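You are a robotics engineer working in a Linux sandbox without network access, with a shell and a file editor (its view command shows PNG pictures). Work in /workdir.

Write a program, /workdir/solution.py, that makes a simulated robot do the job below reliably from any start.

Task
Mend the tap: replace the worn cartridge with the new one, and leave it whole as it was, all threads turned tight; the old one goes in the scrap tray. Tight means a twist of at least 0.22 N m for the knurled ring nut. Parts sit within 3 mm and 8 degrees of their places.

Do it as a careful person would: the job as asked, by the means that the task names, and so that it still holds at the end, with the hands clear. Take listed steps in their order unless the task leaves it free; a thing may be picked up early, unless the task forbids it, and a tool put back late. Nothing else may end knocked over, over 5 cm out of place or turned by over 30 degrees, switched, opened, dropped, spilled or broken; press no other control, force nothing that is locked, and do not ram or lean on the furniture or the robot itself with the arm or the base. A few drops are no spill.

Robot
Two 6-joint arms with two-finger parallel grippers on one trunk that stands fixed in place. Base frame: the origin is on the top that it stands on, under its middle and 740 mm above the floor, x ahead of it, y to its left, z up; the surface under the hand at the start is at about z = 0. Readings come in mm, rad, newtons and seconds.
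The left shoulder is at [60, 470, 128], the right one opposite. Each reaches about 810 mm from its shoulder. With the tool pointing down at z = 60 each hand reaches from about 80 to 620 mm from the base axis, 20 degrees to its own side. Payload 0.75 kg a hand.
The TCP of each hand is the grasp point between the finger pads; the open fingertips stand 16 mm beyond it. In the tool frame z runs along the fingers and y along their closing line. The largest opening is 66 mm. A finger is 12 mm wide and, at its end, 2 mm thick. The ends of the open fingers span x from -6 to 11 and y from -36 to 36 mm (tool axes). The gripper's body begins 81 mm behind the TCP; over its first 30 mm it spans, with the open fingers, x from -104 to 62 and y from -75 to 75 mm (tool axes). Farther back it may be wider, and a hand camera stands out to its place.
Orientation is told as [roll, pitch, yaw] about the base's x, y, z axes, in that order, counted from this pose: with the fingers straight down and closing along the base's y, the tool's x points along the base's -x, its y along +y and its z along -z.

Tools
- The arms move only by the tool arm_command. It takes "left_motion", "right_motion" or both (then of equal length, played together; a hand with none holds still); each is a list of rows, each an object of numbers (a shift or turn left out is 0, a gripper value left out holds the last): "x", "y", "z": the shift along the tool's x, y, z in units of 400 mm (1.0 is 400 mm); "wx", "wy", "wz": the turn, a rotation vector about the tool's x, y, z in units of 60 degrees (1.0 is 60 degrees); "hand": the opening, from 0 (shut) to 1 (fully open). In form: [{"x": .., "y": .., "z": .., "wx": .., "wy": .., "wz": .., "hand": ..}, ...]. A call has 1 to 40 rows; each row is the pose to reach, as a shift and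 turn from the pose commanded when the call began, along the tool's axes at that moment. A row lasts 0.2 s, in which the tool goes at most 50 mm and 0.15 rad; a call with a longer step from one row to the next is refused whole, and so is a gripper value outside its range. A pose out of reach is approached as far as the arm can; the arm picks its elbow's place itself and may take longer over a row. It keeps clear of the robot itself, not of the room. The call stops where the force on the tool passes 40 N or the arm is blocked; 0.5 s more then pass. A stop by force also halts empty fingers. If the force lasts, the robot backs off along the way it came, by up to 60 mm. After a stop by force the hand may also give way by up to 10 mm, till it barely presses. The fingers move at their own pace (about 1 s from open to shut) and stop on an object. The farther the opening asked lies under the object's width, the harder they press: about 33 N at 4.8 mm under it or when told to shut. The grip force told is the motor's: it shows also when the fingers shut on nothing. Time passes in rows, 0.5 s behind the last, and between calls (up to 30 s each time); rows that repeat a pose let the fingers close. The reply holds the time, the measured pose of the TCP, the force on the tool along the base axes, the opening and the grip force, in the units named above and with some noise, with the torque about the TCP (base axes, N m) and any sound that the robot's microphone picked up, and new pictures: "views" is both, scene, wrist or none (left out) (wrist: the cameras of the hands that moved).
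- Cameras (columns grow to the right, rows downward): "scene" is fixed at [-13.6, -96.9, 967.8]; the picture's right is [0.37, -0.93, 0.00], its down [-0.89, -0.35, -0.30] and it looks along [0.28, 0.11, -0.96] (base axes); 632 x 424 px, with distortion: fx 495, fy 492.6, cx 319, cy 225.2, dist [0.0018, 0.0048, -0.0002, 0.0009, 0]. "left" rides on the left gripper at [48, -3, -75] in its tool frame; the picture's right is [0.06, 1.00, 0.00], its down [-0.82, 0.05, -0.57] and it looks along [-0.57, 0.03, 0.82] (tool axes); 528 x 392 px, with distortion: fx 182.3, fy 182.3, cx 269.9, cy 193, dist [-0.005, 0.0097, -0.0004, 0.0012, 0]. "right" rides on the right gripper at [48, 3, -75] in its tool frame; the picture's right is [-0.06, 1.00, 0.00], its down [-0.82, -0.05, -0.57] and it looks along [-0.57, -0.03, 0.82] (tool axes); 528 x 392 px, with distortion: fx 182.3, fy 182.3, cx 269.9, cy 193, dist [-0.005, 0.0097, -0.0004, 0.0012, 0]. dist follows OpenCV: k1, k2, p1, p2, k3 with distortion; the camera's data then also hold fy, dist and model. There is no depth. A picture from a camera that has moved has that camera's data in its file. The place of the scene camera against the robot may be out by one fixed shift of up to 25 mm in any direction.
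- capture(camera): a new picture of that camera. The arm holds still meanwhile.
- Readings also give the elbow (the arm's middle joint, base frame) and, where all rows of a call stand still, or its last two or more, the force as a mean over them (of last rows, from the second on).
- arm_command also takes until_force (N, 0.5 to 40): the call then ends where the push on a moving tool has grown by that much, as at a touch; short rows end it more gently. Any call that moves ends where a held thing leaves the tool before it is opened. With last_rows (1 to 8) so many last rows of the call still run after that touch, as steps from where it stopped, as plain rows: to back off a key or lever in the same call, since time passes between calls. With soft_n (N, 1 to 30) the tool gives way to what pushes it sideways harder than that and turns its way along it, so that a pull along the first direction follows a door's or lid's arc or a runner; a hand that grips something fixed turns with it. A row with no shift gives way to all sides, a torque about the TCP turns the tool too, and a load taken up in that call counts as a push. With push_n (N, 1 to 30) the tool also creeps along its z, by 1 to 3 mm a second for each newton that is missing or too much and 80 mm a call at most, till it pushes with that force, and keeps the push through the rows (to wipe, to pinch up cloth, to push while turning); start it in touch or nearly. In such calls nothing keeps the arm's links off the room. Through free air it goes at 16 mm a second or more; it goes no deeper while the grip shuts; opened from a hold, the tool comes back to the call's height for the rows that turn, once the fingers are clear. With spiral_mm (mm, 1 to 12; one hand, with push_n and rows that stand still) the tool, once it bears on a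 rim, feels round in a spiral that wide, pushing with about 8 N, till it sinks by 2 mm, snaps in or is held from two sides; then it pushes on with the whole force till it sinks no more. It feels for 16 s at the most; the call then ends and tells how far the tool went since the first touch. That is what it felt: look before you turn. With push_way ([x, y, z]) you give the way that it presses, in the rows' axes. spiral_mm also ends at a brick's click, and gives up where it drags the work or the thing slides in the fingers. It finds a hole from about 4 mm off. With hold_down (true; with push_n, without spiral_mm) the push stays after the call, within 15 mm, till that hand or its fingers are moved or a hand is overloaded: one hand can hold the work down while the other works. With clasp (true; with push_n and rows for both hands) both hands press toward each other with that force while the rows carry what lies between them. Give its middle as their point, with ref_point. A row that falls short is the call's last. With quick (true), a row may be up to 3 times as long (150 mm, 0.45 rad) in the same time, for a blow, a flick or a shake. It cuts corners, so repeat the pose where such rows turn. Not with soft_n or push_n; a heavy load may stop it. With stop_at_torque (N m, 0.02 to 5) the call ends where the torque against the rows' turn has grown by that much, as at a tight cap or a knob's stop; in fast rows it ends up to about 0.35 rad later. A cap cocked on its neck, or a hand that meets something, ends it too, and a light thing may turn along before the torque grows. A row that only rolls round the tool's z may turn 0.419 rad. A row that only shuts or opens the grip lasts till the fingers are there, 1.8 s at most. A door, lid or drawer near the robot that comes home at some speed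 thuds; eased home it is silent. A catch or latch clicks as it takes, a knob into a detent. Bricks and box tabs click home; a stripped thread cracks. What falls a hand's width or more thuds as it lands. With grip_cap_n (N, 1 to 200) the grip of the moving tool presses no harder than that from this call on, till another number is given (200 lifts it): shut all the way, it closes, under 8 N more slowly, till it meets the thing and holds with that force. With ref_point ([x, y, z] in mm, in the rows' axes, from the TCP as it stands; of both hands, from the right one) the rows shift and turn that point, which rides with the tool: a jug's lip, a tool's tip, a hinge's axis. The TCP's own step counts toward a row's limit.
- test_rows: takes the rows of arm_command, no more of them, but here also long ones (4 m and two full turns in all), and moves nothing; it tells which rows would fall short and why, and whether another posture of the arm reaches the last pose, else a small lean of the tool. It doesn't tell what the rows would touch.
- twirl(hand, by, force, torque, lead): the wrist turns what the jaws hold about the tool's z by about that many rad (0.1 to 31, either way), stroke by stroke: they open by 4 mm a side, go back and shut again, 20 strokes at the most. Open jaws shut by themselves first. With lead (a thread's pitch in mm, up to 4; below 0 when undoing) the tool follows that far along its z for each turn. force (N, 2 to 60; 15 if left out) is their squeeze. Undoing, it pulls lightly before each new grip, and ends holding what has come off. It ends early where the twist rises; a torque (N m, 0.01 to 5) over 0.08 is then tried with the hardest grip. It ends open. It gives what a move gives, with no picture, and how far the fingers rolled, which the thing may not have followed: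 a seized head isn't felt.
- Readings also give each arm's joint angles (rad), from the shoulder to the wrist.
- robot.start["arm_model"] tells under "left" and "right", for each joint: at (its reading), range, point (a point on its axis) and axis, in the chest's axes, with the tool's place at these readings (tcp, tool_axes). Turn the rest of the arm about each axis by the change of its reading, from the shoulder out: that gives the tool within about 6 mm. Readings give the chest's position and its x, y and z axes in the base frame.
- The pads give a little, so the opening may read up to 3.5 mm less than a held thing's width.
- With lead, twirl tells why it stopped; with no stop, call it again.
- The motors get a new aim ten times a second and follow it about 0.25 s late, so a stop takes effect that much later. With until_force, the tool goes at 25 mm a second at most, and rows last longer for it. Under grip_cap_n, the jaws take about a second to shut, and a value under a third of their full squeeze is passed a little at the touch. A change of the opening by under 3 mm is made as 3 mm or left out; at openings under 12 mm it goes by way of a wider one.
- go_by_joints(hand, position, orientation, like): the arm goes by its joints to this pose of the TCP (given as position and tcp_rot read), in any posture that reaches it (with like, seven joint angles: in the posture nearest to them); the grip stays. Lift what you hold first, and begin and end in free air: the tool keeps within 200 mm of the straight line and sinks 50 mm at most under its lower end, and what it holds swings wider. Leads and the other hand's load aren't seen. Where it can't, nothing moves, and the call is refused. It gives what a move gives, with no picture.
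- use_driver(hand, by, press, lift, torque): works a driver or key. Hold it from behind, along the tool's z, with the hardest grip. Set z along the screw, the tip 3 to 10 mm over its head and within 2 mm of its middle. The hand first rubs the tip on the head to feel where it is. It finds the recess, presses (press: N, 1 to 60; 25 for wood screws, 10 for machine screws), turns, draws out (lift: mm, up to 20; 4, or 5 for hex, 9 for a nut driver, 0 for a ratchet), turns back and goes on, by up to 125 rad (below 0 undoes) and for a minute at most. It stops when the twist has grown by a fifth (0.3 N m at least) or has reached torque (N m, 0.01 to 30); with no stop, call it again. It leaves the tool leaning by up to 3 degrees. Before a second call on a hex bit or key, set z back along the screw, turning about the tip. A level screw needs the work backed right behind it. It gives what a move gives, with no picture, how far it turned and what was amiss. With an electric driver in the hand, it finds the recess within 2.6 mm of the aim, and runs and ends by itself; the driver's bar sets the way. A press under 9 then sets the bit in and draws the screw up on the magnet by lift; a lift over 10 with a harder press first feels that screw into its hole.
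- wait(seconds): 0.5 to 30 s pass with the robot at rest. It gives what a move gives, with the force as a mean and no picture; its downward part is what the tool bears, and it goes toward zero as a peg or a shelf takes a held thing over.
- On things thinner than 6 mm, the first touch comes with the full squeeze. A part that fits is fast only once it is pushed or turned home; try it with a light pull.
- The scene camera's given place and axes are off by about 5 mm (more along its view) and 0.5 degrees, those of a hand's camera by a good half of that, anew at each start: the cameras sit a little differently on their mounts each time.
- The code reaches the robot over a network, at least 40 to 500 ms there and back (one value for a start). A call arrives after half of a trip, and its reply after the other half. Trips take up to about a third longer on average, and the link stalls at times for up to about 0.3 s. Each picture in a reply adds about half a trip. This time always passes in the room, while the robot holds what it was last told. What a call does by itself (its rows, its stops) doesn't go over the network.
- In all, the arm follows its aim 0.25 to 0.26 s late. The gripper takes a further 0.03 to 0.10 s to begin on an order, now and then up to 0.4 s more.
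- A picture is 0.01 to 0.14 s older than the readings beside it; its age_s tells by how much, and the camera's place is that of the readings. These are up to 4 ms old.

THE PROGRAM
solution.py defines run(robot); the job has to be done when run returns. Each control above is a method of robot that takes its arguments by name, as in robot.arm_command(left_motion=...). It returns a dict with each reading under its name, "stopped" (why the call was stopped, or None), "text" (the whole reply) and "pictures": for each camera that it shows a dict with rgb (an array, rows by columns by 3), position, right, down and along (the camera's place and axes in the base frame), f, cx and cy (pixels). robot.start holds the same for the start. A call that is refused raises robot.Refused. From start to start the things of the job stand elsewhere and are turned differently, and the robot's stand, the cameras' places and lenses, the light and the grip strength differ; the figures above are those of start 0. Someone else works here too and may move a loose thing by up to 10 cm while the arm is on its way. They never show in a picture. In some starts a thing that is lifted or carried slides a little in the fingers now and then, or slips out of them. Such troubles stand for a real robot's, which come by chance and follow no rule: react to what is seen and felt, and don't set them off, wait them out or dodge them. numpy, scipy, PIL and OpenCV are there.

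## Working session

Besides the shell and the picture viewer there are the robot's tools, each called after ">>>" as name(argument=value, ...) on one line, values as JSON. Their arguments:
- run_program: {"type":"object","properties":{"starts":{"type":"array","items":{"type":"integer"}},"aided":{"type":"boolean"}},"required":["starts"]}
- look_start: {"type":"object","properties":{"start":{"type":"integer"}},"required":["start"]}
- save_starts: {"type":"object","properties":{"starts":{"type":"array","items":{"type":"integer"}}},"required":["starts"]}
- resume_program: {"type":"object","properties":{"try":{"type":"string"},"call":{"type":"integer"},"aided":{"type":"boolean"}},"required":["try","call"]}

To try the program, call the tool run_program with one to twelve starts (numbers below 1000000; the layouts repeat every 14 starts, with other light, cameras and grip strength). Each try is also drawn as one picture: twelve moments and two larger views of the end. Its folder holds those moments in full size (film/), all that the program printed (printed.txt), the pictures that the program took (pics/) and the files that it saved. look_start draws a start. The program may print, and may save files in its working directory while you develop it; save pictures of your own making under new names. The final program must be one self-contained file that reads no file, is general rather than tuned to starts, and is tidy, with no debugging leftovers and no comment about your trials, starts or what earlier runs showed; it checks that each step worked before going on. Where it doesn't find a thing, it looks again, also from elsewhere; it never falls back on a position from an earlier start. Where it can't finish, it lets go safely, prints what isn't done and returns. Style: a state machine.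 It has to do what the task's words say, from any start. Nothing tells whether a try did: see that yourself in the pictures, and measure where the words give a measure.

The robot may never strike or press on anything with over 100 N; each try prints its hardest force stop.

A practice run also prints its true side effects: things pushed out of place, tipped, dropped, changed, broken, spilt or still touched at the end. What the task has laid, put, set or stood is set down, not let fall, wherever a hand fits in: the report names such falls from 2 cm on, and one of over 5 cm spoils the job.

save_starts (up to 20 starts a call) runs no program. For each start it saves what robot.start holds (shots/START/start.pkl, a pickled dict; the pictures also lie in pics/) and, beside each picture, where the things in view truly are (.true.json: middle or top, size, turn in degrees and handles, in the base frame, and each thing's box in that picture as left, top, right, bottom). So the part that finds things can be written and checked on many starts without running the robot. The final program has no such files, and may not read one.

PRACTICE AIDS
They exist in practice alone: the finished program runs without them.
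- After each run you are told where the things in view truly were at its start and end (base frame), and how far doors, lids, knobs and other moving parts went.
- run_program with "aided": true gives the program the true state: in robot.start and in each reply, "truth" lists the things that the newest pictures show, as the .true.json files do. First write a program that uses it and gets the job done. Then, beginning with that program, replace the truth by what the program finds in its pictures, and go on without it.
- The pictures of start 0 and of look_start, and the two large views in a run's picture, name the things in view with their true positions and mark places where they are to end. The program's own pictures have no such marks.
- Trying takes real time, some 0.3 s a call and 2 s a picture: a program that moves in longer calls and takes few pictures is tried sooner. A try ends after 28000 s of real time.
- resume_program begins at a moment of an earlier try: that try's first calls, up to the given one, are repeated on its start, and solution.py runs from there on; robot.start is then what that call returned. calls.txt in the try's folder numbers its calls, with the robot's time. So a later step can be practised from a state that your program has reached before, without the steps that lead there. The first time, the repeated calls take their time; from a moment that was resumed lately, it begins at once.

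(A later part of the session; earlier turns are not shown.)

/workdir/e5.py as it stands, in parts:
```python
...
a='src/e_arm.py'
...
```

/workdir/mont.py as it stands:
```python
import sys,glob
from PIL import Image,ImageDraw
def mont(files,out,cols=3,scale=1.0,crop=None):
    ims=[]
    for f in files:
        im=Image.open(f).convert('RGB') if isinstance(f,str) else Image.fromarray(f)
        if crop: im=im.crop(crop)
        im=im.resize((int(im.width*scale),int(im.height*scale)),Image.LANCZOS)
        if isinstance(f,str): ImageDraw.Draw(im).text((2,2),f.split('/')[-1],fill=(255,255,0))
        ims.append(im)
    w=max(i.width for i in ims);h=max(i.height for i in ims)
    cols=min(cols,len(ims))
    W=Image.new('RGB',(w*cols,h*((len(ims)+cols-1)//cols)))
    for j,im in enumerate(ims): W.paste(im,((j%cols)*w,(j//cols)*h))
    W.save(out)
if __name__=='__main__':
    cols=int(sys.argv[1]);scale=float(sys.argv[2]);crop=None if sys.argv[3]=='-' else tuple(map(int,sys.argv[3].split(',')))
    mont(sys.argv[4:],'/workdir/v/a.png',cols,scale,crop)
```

```bash
cd /workdir && cat src/f_bench.py
```

```text
# ---------------------------------------------------------------- the bench

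def hand_points(gap=OPEN):
    """Points on the hand's outside, in the tool frame: the rail, the housings across it, the wrist and the fingers."""
    points = [(x, y, -81) for x in (-27, 27) for y in range(-75, 76, 25)] + [(0, y, -81) for y in (-75, 0, 75)]
    points += [(x, y, -81) for x in (-104, -78, -52) for y in (-27, 0, 27)] + [(-104, y, -130) for y in (-27, 27)]
    points += [(x, y, -65) for x in (38, 62) for y in (-9, 9)] + [(x, y, -200) for x in (-50, 50) for y in (-50, 50)]
    for up in (0, 12, 25, 40, 60, 80):
        points += [(x, side * y, 16 - up) for side in (-1, 1) for x in (-6 - 0.15 * up, 11 + 0.25 * up)
                   for y in (gap / 2, gap / 2 + 3 + 0.4 * up)]
    return np.array(points, float)


def hand_way(gap=OPEN):
    """Points of the room that the hand needs to come and go along its fingers."""
    points = hand_points(gap)
    points[points[:, 2] <= -65] *= [1.08, 1.08, 1]
    return np.concatenate([points - back * UP for back in (0, 30, 60, 90)])


def over_table(tool, gap=OPEN):
    """By how much the hand keeps off the table; the farther from the TCP, the less surely its place is known."""
    points = hand_points(gap)
    return float((carry(tool, points)[:, 2] + 1.5 - 0.08 * np.linalg.norm(points - 16 * UP, axis=1)).min())


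def posts_of(shape, frame):
    """Upright posts (x, y, radius, top) that cover a shape."""
    x, y, radius, bottom, top = shape.solids.T
    middles, half = carry(frame, np.c_[x, y, (bottom + top) / 2]), (top - bottom) / 2
    sine, cosine = np.sin(lean_of(frame)), np.cos(lean_of(frame))
    return np.c_[middles[:, :2], np.hypot(radius, half * sine), middles[:, 2] + half * cosine + radius * sine]


def beside(points, posts):
    """How far each point lies to the side of each post."""
    return np.linalg.norm(points[..., None, :2] - posts[:, :2], axis=-1) - posts[:, 2]


def clearance(points, posts):
    """The least distance between some points and some posts; over all but the leading axes of the points."""
    return np.maximum(beside(points, posts), points[..., None, 2] - posts[:, 3]).min((-1, -2))


def hand_on(frame, height, yaw, ahead=0.0):
    """The tool pose with the fingers down the axis of a thing at frame, and the TCP that high over its foot."""
    return frame @ hand_down(height * UP, yaw - heading(frame[:3, 0])) @ pose((-ahead, 0, 0))


def backed(tool, distance):
    return tool @ pose(-distance * UP)


def knees(heights):
    """A few indices such that straight lines between them keep over the heights, and close to them."""
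    kept = [0]
    while kept[-1] < len(heights) - 1:
        first = kept[-1]
        for last in range(len(heights) - 1, first, -1):
            over = np.linspace(heights[first], heights[last], last - first + 1) - heights[first:last + 1]
            if over.min() > -2 and over.max() < 25:
                break
        kept.append(last)
    return kept


TRAY = Shape(None, [(x, y, 12, 0, 30) for x in np.linspace(-57, 57, 7) for y in np.linspace(-47, 47, 6)
                    if abs(x) > 50 or abs(y) > 40])
FOOT = Shape(None, [(x, y, 25, 0, 8) for x in (-60, -38, 0, 38, 60) for y in (-28, 0, 28) if abs(x) < 50 or y == 0])


class Bench:
    """What is known of the things on the table, and where that leaves room for a hand."""

    def __init__(self, arms):
        self.parts = self.worn, self.new, self.nut, self.shroud, self.lever = tap_parts()
        self.stack = [self.worn, self.nut, self.shroud, self.lever]
        self.tap, self.tray, self.loose, self.views = None, None, {}, []
        self.lever_turn, self.hand_yaw = 0.0, 0.0
        self.fixtures = [(0, 0, 55, 50), (-10, 0, 30, 900)]
        self.shoulders = [arm.chain.shoulder for arm in arms]
        for x, y, _ in self.shoulders:
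            self.fixtures += [(x, y, 120, 35), (x, y, 62, 190)]
        self.open = np.any([arm.chain.reaches(TABLE_CELLS, 100) for arm in arms], 0)
        self.open &= beside(TABLE_CELLS, np.array(self.fixtures)).min(-1) > 10

    def note_leaflet(self, edge):
        for x, y, _ in edge:
            self.fixtures += [(x + depth, y, 12, 20 + 2 * depth) for depth in range(10, 140, 20)]
            self.open &= (TABLE_CELLS[..., 0] < x) | (np.abs(TABLE_CELLS[..., 1] - y) > 12)

    def shun(self, spot):
        """Has a spot left out when a free one is sought."""
        self.fixtures.append((spot[0], spot[1], 10, -10))

    def cells_for(self, part, near, reach, not_at=()):
        """The cells of the open table within reach of a point, but for those where another thing stands."""
        cells = self.open & cells_near(near, reach) & ~cells_near(self.tap[:3, 3], 36)
        others = [carry(frame, other.middle) for other, frame in self.loose.items() if other is not part]
        for place in chain(not_at, others):
            cells &= ~cells_near(place, 30)
        return cells

    def find(self, views, part, near, reach, least=0.5, tumbled=False, not_at=()):
        """The fit of a part on those cells; None if none has the least score."""
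        fit = find_part(views, part, self.cells_for(part, near, reach, not_at), tumbled)
        return fit if fit and fit.score > least else None

    def seat(self, part, rise=0.0):
        return self.tap @ upright((part.seat + rise) * UP, self.lever_turn * part.has_handle)

    def top(self):
        return max([NECK_TOP] + [part.seat + part.height for part in self.stack])

    def in_tray(self, point):
        return self.tray is not None and bool(np.all(np.abs(carry(inverse(self.tray), point)) < (58, 48, 40)))

    def things(self):
        """The (shape, pose) of the tap's pieces and the loose parts."""
        pieces = [] if self.tap is None else [(shape, self.tap @ at) for shape, at in tap_pieces(self.stack)]
        return pieces + list(self.loose.items())

    def posts(self, but=None):
        things = self.things() + [(FOOT, self.tap), (TRAY, self.tray)]
        return np.vstack([self.fixtures] + [posts_of(shape, frame) for shape, frame in things
                                            if shape is not but and frame is not None])

    def rooms(self, tools, points, but=None):
        """How much room points that ride with the tool have at each of some poses."""
        posts = self.posts(but)
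        return np.array([clearance(carry(tool, points), posts) for tool in tools])

    def review(self, view):
        """Keeps a new view, and finds again the parts that it shows to have been moved."""
        self.views = self.views[:3] + self.views[3:][-2:] + [view]
        for part, frame in list(self.loose.items()):
            if frame[2, 2] > 0.9 and view.without(part).share(carry(frame, part.face), TABLE) > 0.7:
                fit = self.find([view], part, frame[:3, 3], 130)
                if fit:
                    self.loose[part] = fit.pose
                    view.screens = [(shape, fit.pose if shape is part else at) for shape, at in view.screens]

    def bare(self, points):
        """Which points were bare table when they were last seen."""
        out = np.zeros(points.shape[:-1], bool)
        for view in self.views:
            out = np.where(view.shows(points), view.colour(points, TABLE) > 0.4, out)
        return out

    def route(self, arm, goal):
        """Poses that take the hand over the things in between to a goal; None if there is no way.  What it holds
        is kept low."""
        start, posts, points = arm.tool, self.posts(), hand_points(arm.gap)
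        margin = 12 if arm.part else 16
        if arm.part:
            points = np.r_[points, carry(arm.grasp, arm.part.shell)]
        for end in (start, goal):
            room = np.maximum(beside(carry(end, points), posts), carry(end, points)[:, 2:] - posts[:, 3]).min(0)
            posts[:, 2] -= np.where(posts[:, 3] > 160, np.maximum(margin + 1 - room, 0), 0)
        floor = 0 if arm.part else min(start[2, 3], goal[2, 3])

        def leg(first, last):
            frames = np.array(arm.chain.path(first, last, 8))
            frames[:, 2, 3] = 0
            needs = []
            for frame in frames:
                placed = carry(frame, points)
                tops = np.where(beside(placed, posts) < margin, posts[:, 3], 4).max(1)
                needs.append(max(floor, (tops + margin - placed[:, 2]).max()))
            frames[:, 2, 3] = ndimage.maximum_filter1d(needs, 3)
            highest = np.maximum(np.minimum(arm.chain.ceiling(frames[:, :3, 3]), 340), max(start[2, 3], goal[2, 3]))
            if np.any(frames[:, 2, 3] > highest):
                return None
            return list(frames[knees(frames[:, 2, 3])])

        def detours():
            yield []
            for distance, share, way in grid([70, 140], [0.5, 0, 1], np.arange(8) * np.pi / 4):
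                via = start[:3, 3] + share * (goal[:3, 3] - start[:3, 3]) + distance * along(way)
                if arm.chain.reaches(via, 200) and via[0] > min(100, start[0, 3], goal[0, 3]):
                    bearing = heading(via - arm.chain.shoulder)
                    yield [hand_down(via, bearing + arm.chain.roll_of(end)) for end in (start, goal)]

        def straightened(end):
            leans = lean_of(end) > 15 * DEG and apart(start, goal) > 60
            return [hand_down(backed(end, 90)[:3, 3], yaw_of_hand(end))] if leans else []

        for detour in detours():
            way = [start] + straightened(start) + detour + straightened(goal) + [goal]
            stops = []
            for first, last in zip(way, way[1:]):
                more = leg(first, last)
                if more is None:
                    break
                stops += more
            else:
                stops = [start] + stops + [goal]
                if not arm.part:
                    stops[1][2, 3], stops[-2][2, 3] = max(stops[1][2, 3], start[2, 3]), max(stops[-2][2, 3], goal[2, 3])
                return [stop for before, stop in zip(stops, stops[1:]) if apart(before, stop) > 1]
        return None

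    def best_pose(self, arm, tools, merits, points, but=None, least=3.0):
        """Of some tool poses, the one that the arm can take with the most merit and room; None if there is none."""
        rooms = self.rooms(tools, points, but)
        for k in np.argsort(-np.asarray(merits) - np.minimum(rooms, 22)):
            roll = ROLL_RANGE - 0.1 - 0.7 * lean_of(tools[k])
            if rooms[k] > least and abs(arm.chain.roll_of(tools[k])) < roll and arm.chain.allows(tools[k]):
                return tools[k]
        return None

    def viewpoints(self, arm, point, heights, backs):
        """Up to three tool poses, well apart in yaw, from which the camera sees a point.  They are at one of some
        heights over it and drawn back by one of some distances; the first that is named is liked best."""
        bearing, chosen = heading(point - arm.chain.shoulder), []
        height, back, roll = grid(heights, backs, steps(2.6, 0.2)).T
        tools = np.array([hand_down(point + up * UP, bearing + yaw) @ pose((x, 0, 0))
                          for up, x, yaw in zip(height, back, roll)])
        merits = -0.2 * np.abs(height - heights[0]) - 0.2 * np.abs(back - backs[0]) - np.abs(roll)
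        reached = arm.chain.reaches(tools[:, :3, 3], tools[:, 2, 3] + 10)
        for shape, frame in self.things() if point[2] < 50 else ():
            if shape not in self.loose:
                points = carry(inverse(frame), point + spots(20, 15, 6))
                eyes = (inverse(frame) @ tools @ arm.stated_mount)[:, :3, 3]
                merits -= [60 * hidden(points, eye, shape.solids).mean() for eye in eyes]
        for _ in range(3):
            nearest = np.min([1.8 * reached] + [np.abs(wrap(bearing + roll - yaw_of_hand(tool))) for tool in chosen], 0)
            fresh = nearest > 0.5
            tool = self.best_pose(arm, tools[fresh], (merits + 25 * nearest)[fresh], hand_points(), least=15)
            chosen += [] if tool is None else [tool]
        return chosen

    def view_yaw(self, arm):
        """The hand's yaw for work at the tap: from behind the spout the camera sees the most of it."""
        askew = steps(np.pi, 5 * DEG)
        tools = [hand_on(self.tap, self.top() + 40, heading(self.tap[:3, 0]) + each) for each in askew]
        tool = self.best_pose(arm, tools, -40 * np.abs(askew), hand_points(), least=10)
        if tool is None:
            raise Trouble("the hand can't get at the tap")
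        return yaw_of_hand(tool)

    def stroke(self, arm):
        """The ends of the longest range of the wrist's roll in which the hand turns freely over the tap."""
        rolls = steps(2.7, 0.1)
        tools = [hand_on(self.tap, self.nut.seat + self.nut.grip, arm.chain.bearing(self.tap) + roll) for roll in rolls]
        posts = np.array(self.fixtures)
        ranges, _ = ndimage.label([clearance(carry(tool, hand_points()), posts) > 10 for tool in tools])
        free = rolls[ranges == np.r_[0, np.bincount(ranges)[1:]].argmax()]
        return free.min(), free.max()

    def mounting(self, arm, height, yaw):
        """The tool pose at which the part in the hand is on the tap's axis, with its foot at a height."""
        onto = self.seat(arm.part, height - arm.part.seat)
        if not arm.part.has_handle:
            onto = level_with(upright((0, 0, 0), yaw - yaw_of_hand(arm.tool)) @ arm.load, onto)
        return onto @ inverse(arm.grasp)

    def can_mount(self, arm):
        """Whether the part sits well enough in the hand to be put on the tap."""
        part, tool = arm.part, self.mounting(arm, self.top() + 20, self.hand_yaw)
        off, _, height = carry(inverse(arm.grasp), np.zeros(3)) @ turn(heading(arm.grasp[0, :3]) * UP)
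        most_off, most_lean = (3, 3.5 * DEG) if part is self.nut else (8, 14 * DEG)
        return (abs(off) < most_off and abs(height - part.grip) < 9 and -arm.grasp[2, 2] > np.cos(most_lean)
                and abs(arm.chain.roll_of(tool)) < ROLL_RANGE and arm.chain.allows(tool)
                and clearance(carry(tool, hand_points()), np.array(self.fixtures)) > 5)

    def grip(self, arm, part, frame):
        """The tool pose for taking a standing part with the fingers along its axis; None if there is none.  The
        lever and the shroud are best taken so that they go back on the tap turned as they were."""
        own, seated = heading(frame[:3, 0]), heading(self.seat(part)[:3, 0])
        if part.has_handle:
            turns = grid([0, 180], steps(40, 10)).sum(1) * DEG
            roll = wrap(turns + seated - arm.chain.bearing(self.tap))
            yaws, merits = own + turns, -15 * np.abs(wrap(turns)) - 60 * (np.abs(roll) > ROLL_RANGE - 0.1)
        else:
            turns = steps(180, 10) * DEG
            yaws = own + turns + self.hand_yaw - seated
            merits = 18 * (part is self.shroud) * (turns == 0) - 2 * np.abs(wrap(yaws - yaw_of_hand(arm.tool)))
        ahead = 0 if part is self.nut else 1.5
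        return self.best_grip(arm, part, [hand_on(frame, part.grip, yaw, ahead) for yaw in yaws], merits)

    def any_grip(self, arm, part, frame):
        """The tool pose for taking a part however it lies; None if there is none.  One that is on its side or its
        head is taken with a leaning hand, so that leaning the other way will turn it up.  Where there is no room
        for that, the lever is taken by its handle."""
        tool = self.grip(arm, part, frame) if frame[2, 2] > 0.6 else None
        if tool is not None:
            return tool
        handle, axis, tools, merits = frame[:3, 0] * part.has_handle, frame[:3, 2], [], []

        def offer(point, closing, way, merit):
            closing = closing / norm(closing)
            for side in (closing, -closing):
                depth = 7 + 5 * abs(side @ axis)
                tools.append(pose(carry(frame, point), np.c_[np.cross(side, way), side, way]) @ pose((-2.5, 0, -depth)))
                merits.append(merit - 2 * abs(wrap(yaw_of_hand(tools[-1]) - yaw_of_hand(arm.tool))))

        for lean in filter(lambda each: norm(each) < 50, grid(steps(48, 6), steps(48, 6), [0])):
            way = turn(lean * DEG) @ -UP
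            crooked = np.arccos(np.clip(-way @ axis, -1, 1)) / DEG
            merit = -0.3 * norm(lean) - max(crooked, 50) * (part is not self.worn)
            merit -= 60 * (crooked > 100 and way @ handle > 0.05)
            across, lengthwise = np.cross(way, axis), axis - way * (way @ axis)
            if norm(across) > 0.05 and abs(across @ handle) < 0.65 * norm(across):
                offer(part.middle, across, way, merit)
            if abs(crooked - 90) < 5 and part.squat and abs(lengthwise @ handle) < 0.65:
                offer(part.middle, lengthwise, way, merit - 25)
            if part.has_handle and norm(lean) < 30:
                offer((66, 0, 19), np.cross(way, handle), way, -300 - norm(lean))
        return self.best_grip(arm, part, tools, np.array(merits))

    def best_grip(self, arm, part, tools, merits):
        """The best of some grips, each raised a little if it is too near the table."""
        lifts = np.array([max(-over_table(tool), 0) for tool in tools])
        fair = [k for k, tool in enumerate(tools) if lifts[k] < 7 and arm.chain.reaches(tool[:3, 3], 110)]
        raised = [pose(lifts[k] * UP) @ tools[k] for k in fair]
        return self.best_pose(arm, raised, (merits - lifts)[fair], hand_way(), part, -3.0)

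    def placing(self, arm, spot, room=18.0):
        """The tool pose at which the part in the hand touches a spot; None if there is no room.  The hand leans so
        as to stand the part up or, if that is too far, to lay it on its side."""
        part, way = arm.part, np.cross(arm.grasp[:3, 2], -UP)
        crooked = np.arccos(np.clip(-arm.grasp[2, 2], -1, 1)) / DEG
        if crooked < (55 if part is self.worn else 100):
            tilt = 0
        else:
            tilt = 180 if crooked > 155 else 60 if part.has_handle else 90
        for lean in np.linspace(np.clip(crooked - tilt, -56, 56) * DEG, 0, 20):
            rotation = FINGERS_DOWN @ turn(way / (norm(way) + 1e-9) * lean)
            tool = part.resting(rotation @ arm.grasp[:3, :3]) @ inverse(arm.grasp)
            if abs(lean) < 8 * DEG or over_table(tool, arm.gap + 8) > 0:
                break
        yaws = yaw_of_hand(arm.tool) + steps(np.pi, 15 * DEG)
        tools = [upright(spot, yaw) @ tool for yaw in yaws]
        merits = -4 * np.abs(wrap(yaws - yaw_of_hand(arm.tool)))
        if part.has_handle:
            merits -= [15 * abs(wrap(heading((each @ arm.grasp)[:3, 0]) - heading(self.tap[:3, 0]))) for each in tools]
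        points = np.r_[hand_way(arm.gap + 16), carry(arm.grasp, part.shell)]
        return self.best_pose(arm, tools, merits, points, least=0.0 if self.in_tray(spot) else room)

    def free_spots(self, arms, near):
        """Bare places with room round them that each of these arms reaches, the best first.  What both of the
        robot's arms reach is kept free for handing things over."""
        cells = grid(np.arange(40, 520, 15.0), np.arange(-500, 501, 15.0), [0.0])
        cells = cells[np.all([arm.chain.reaches(cells, 150) & (arm.chain.distance(cells) > 220) for arm in arms], 0)]
        posts = self.posts()
        shared = np.max([np.linalg.norm((cells - each)[:, :2], axis=1) for each in self.shoulders], 0)
        rooms, headrooms = (beside(cells, some).min(1) for some in (posts, posts[posts[:, 3] > 110]))
        costs = np.linalg.norm((cells - near)[:, :2], axis=1) - 2.5 * np.minimum(rooms, 80) - np.minimum(headrooms, 130)
        costs += np.clip(640 - shared, 0, 60) * 1.5 * (len(set(arms)) == 1)
        cells = cells[[k for k in np.argsort(costs) if rooms[k] > 36 and not self.in_tray(cells[k])][:500]]
        return cells[self.bare(cells[:, None] + np.concatenate([spots(r, 0, 10) for r in (12, 30, 45)])).mean(1) > 0.95]
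```

```bash
cd /workdir && cat > sheet2.py <<'E'
import sys,cv2,numpy as np,glob
run=sys.argv[1];ims=[]
for n in sys.argv[2:]:
    f=glob.glob(f'runs/{run}/pics/{int(n):03d}_*.png')[0]
    im=cv2.imread(f);im=np.uint8(255*(np.float32(im)/255)**0.8);im=cv2.resize(im,(528,392))
    cv2.putText(im,f.split('/')[-1],(4,14),0,.5,(255,255,255));ims.append(im)
while len(ims)%3: ims.append(np.zeros_like(ims[0]))
cv2.imwrite('v/a.png',np.vstack([np.hstack(ims[i:i+3]) for i in range(0,len(ims),3)]))
E
python3 sheet2.py 046_start139 130 140 152 156 166 168 173 176 182 189 191 193; cat build.sh; cat ld.py; cat dev.py | head -80
```

```text
#!/bin/bash
# build.sh [final | SNAP [patch.py]]
cd /workdir
if [ "$1" = final ]; then cat src/*.py > solution.py; else cat src/*.py tail.py > solution.py; fi
if [ -n "$1" -a "$1" != final ]; then echo "_SNAP='$1'" >> solution.py; fi
if [ -n "$2" ]; then cat $2 >> solution.py; fi
python3 -m py_compile solution.py
"load a snap offline with the current sources"
import pickle,numpy as np,glob
G={'__name__':'x'}
exec(compile(''.join(open(f).read() for f in sorted(glob.glob('/workdir/src/*.py'))),'sol','exec'),G)
globals().update({k:v for k,v in G.items() if not k.startswith('__')})
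np.set_printoptions(precision=1,suppress=True,linewidth=200)
def load(name):
    class U(pickle.Unpickler):
        def persistent_load(s,k): return None if k=='robot' else G[k]
    job,state,n=U(open(f'/workdir/snaps/{name}.pkl','rb')).load()
    for old,new in zip(job.bench.parts,tap_parts()): old.__dict__.update(new.__dict__)
    return job
import os
def runjob(run): return load(sorted((f[:-4] for f in os.listdir('/workdir/snaps') if f.startswith(run+'_')),key=lambda n:int(n.split('_')[-1]))[0])
def runlog(run): return pickle.load(open(f'/workdir/runs/{run}/log.pkl','rb'))[0]
def logview(job,log,call):
    rep=log[call][2];job.link.readings.update(rep);side=list(rep['pictures'])[0];P=Picture(rep['pictures'][side])
    if side=='scene': v=View(P,pose(job.scene_shift)@P.place)
    else:
        arm=[a for a in job.arms if a.side==side][0];v=View(P,arm.tool@arm.camera(arm.camera_tilt),arm.tool,arm.gap)
    v.screens=job.bench.things();v.truth={t['name']:t for t in rep.get('truth') or [] if 'centre' in t};return v
def draw(view,fit=None,S=240,label='',shape=None,frame=None):
    P=view.picture
    if fit is not None and shape is None: pts,good=carry(fit.pose,fit.edges.points),fit.good
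    else: pts=carry(frame,view.without(shape).edges(alone(shape),frame).points);good=np.ones(len(pts),bool)
    px=view.pixels(pts)
    c=(px.min(0)+px.max(0))/2;k=S/((px.max(0)-px.min(0)).max()+24)
    M=np.array([[k,0,S/2-k*c[0]],[0,k,S/2-k*c[1]]]);b=cv2.warpAffine(np.array(P.rgb,np.uint8)[...,::-1].copy(),M,(S,S),flags=cv2.INTER_CUBIC)
    for p,g in zip(px@M[:,:2].T+M[:,2],good): cv2.circle(b,tuple(int(round(v)) for v in p),1,(0,255,255) if g else (255,0,255),-1)
    cv2.putText(b,label,(4,12),0,.4,(255,255,255));return b
def sheet(ims,n=5):
    while len(ims)%n: ims.append(ims[0]*0)
    cv2.imwrite('/workdir/v/a.png',np.vstack([np.hstack(ims[i:i+n]) for i in range(0,len(ims),n)]))
import pickle,glob,sys,json
for f in sorted(glob.glob('/workdir/src/*.py')): exec(compile(open(f).read(),f,'exec'))
from lib import rpy2R
from mont import mont
np.set_printoptions(precision=2,suppress=True,linewidth=200)
def overlay(P,items,crop=(130,0,410,280),s=3):
    x0,y0,x1,y1=crop
    im=cv2.resize(P.rgb[y0:y1,x0:x1],None,fx=s,fy=s,interpolation=cv2.INTER_CUBIC).clip(0,255).astype(np.uint8)
    for it in items:
        if it is None: continue
        e,fr,good=(it.edges,it.frame,it.good) if hasattr(it,'edges') else (it[0],it[1],None)
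        if not len(e): continue
        uv=P.project(carry(fr,e.points))
        for k,(u,v) in enumerate(uv):
            c=(255,255,0) if good is None else ((0,255,255) if good[k] else (255,0,0))
            cv2.circle(im,(int(((u-x0+.5)*s-.5)*16),int(((v-y0+.5)*s-.5)*16)),14,c,-1,cv2.LINE_AA,4)
    return im
def tool_of(e,h): return pose(e[h+'_position'],rpy2R(e[h+'_tcp_rot']))
```

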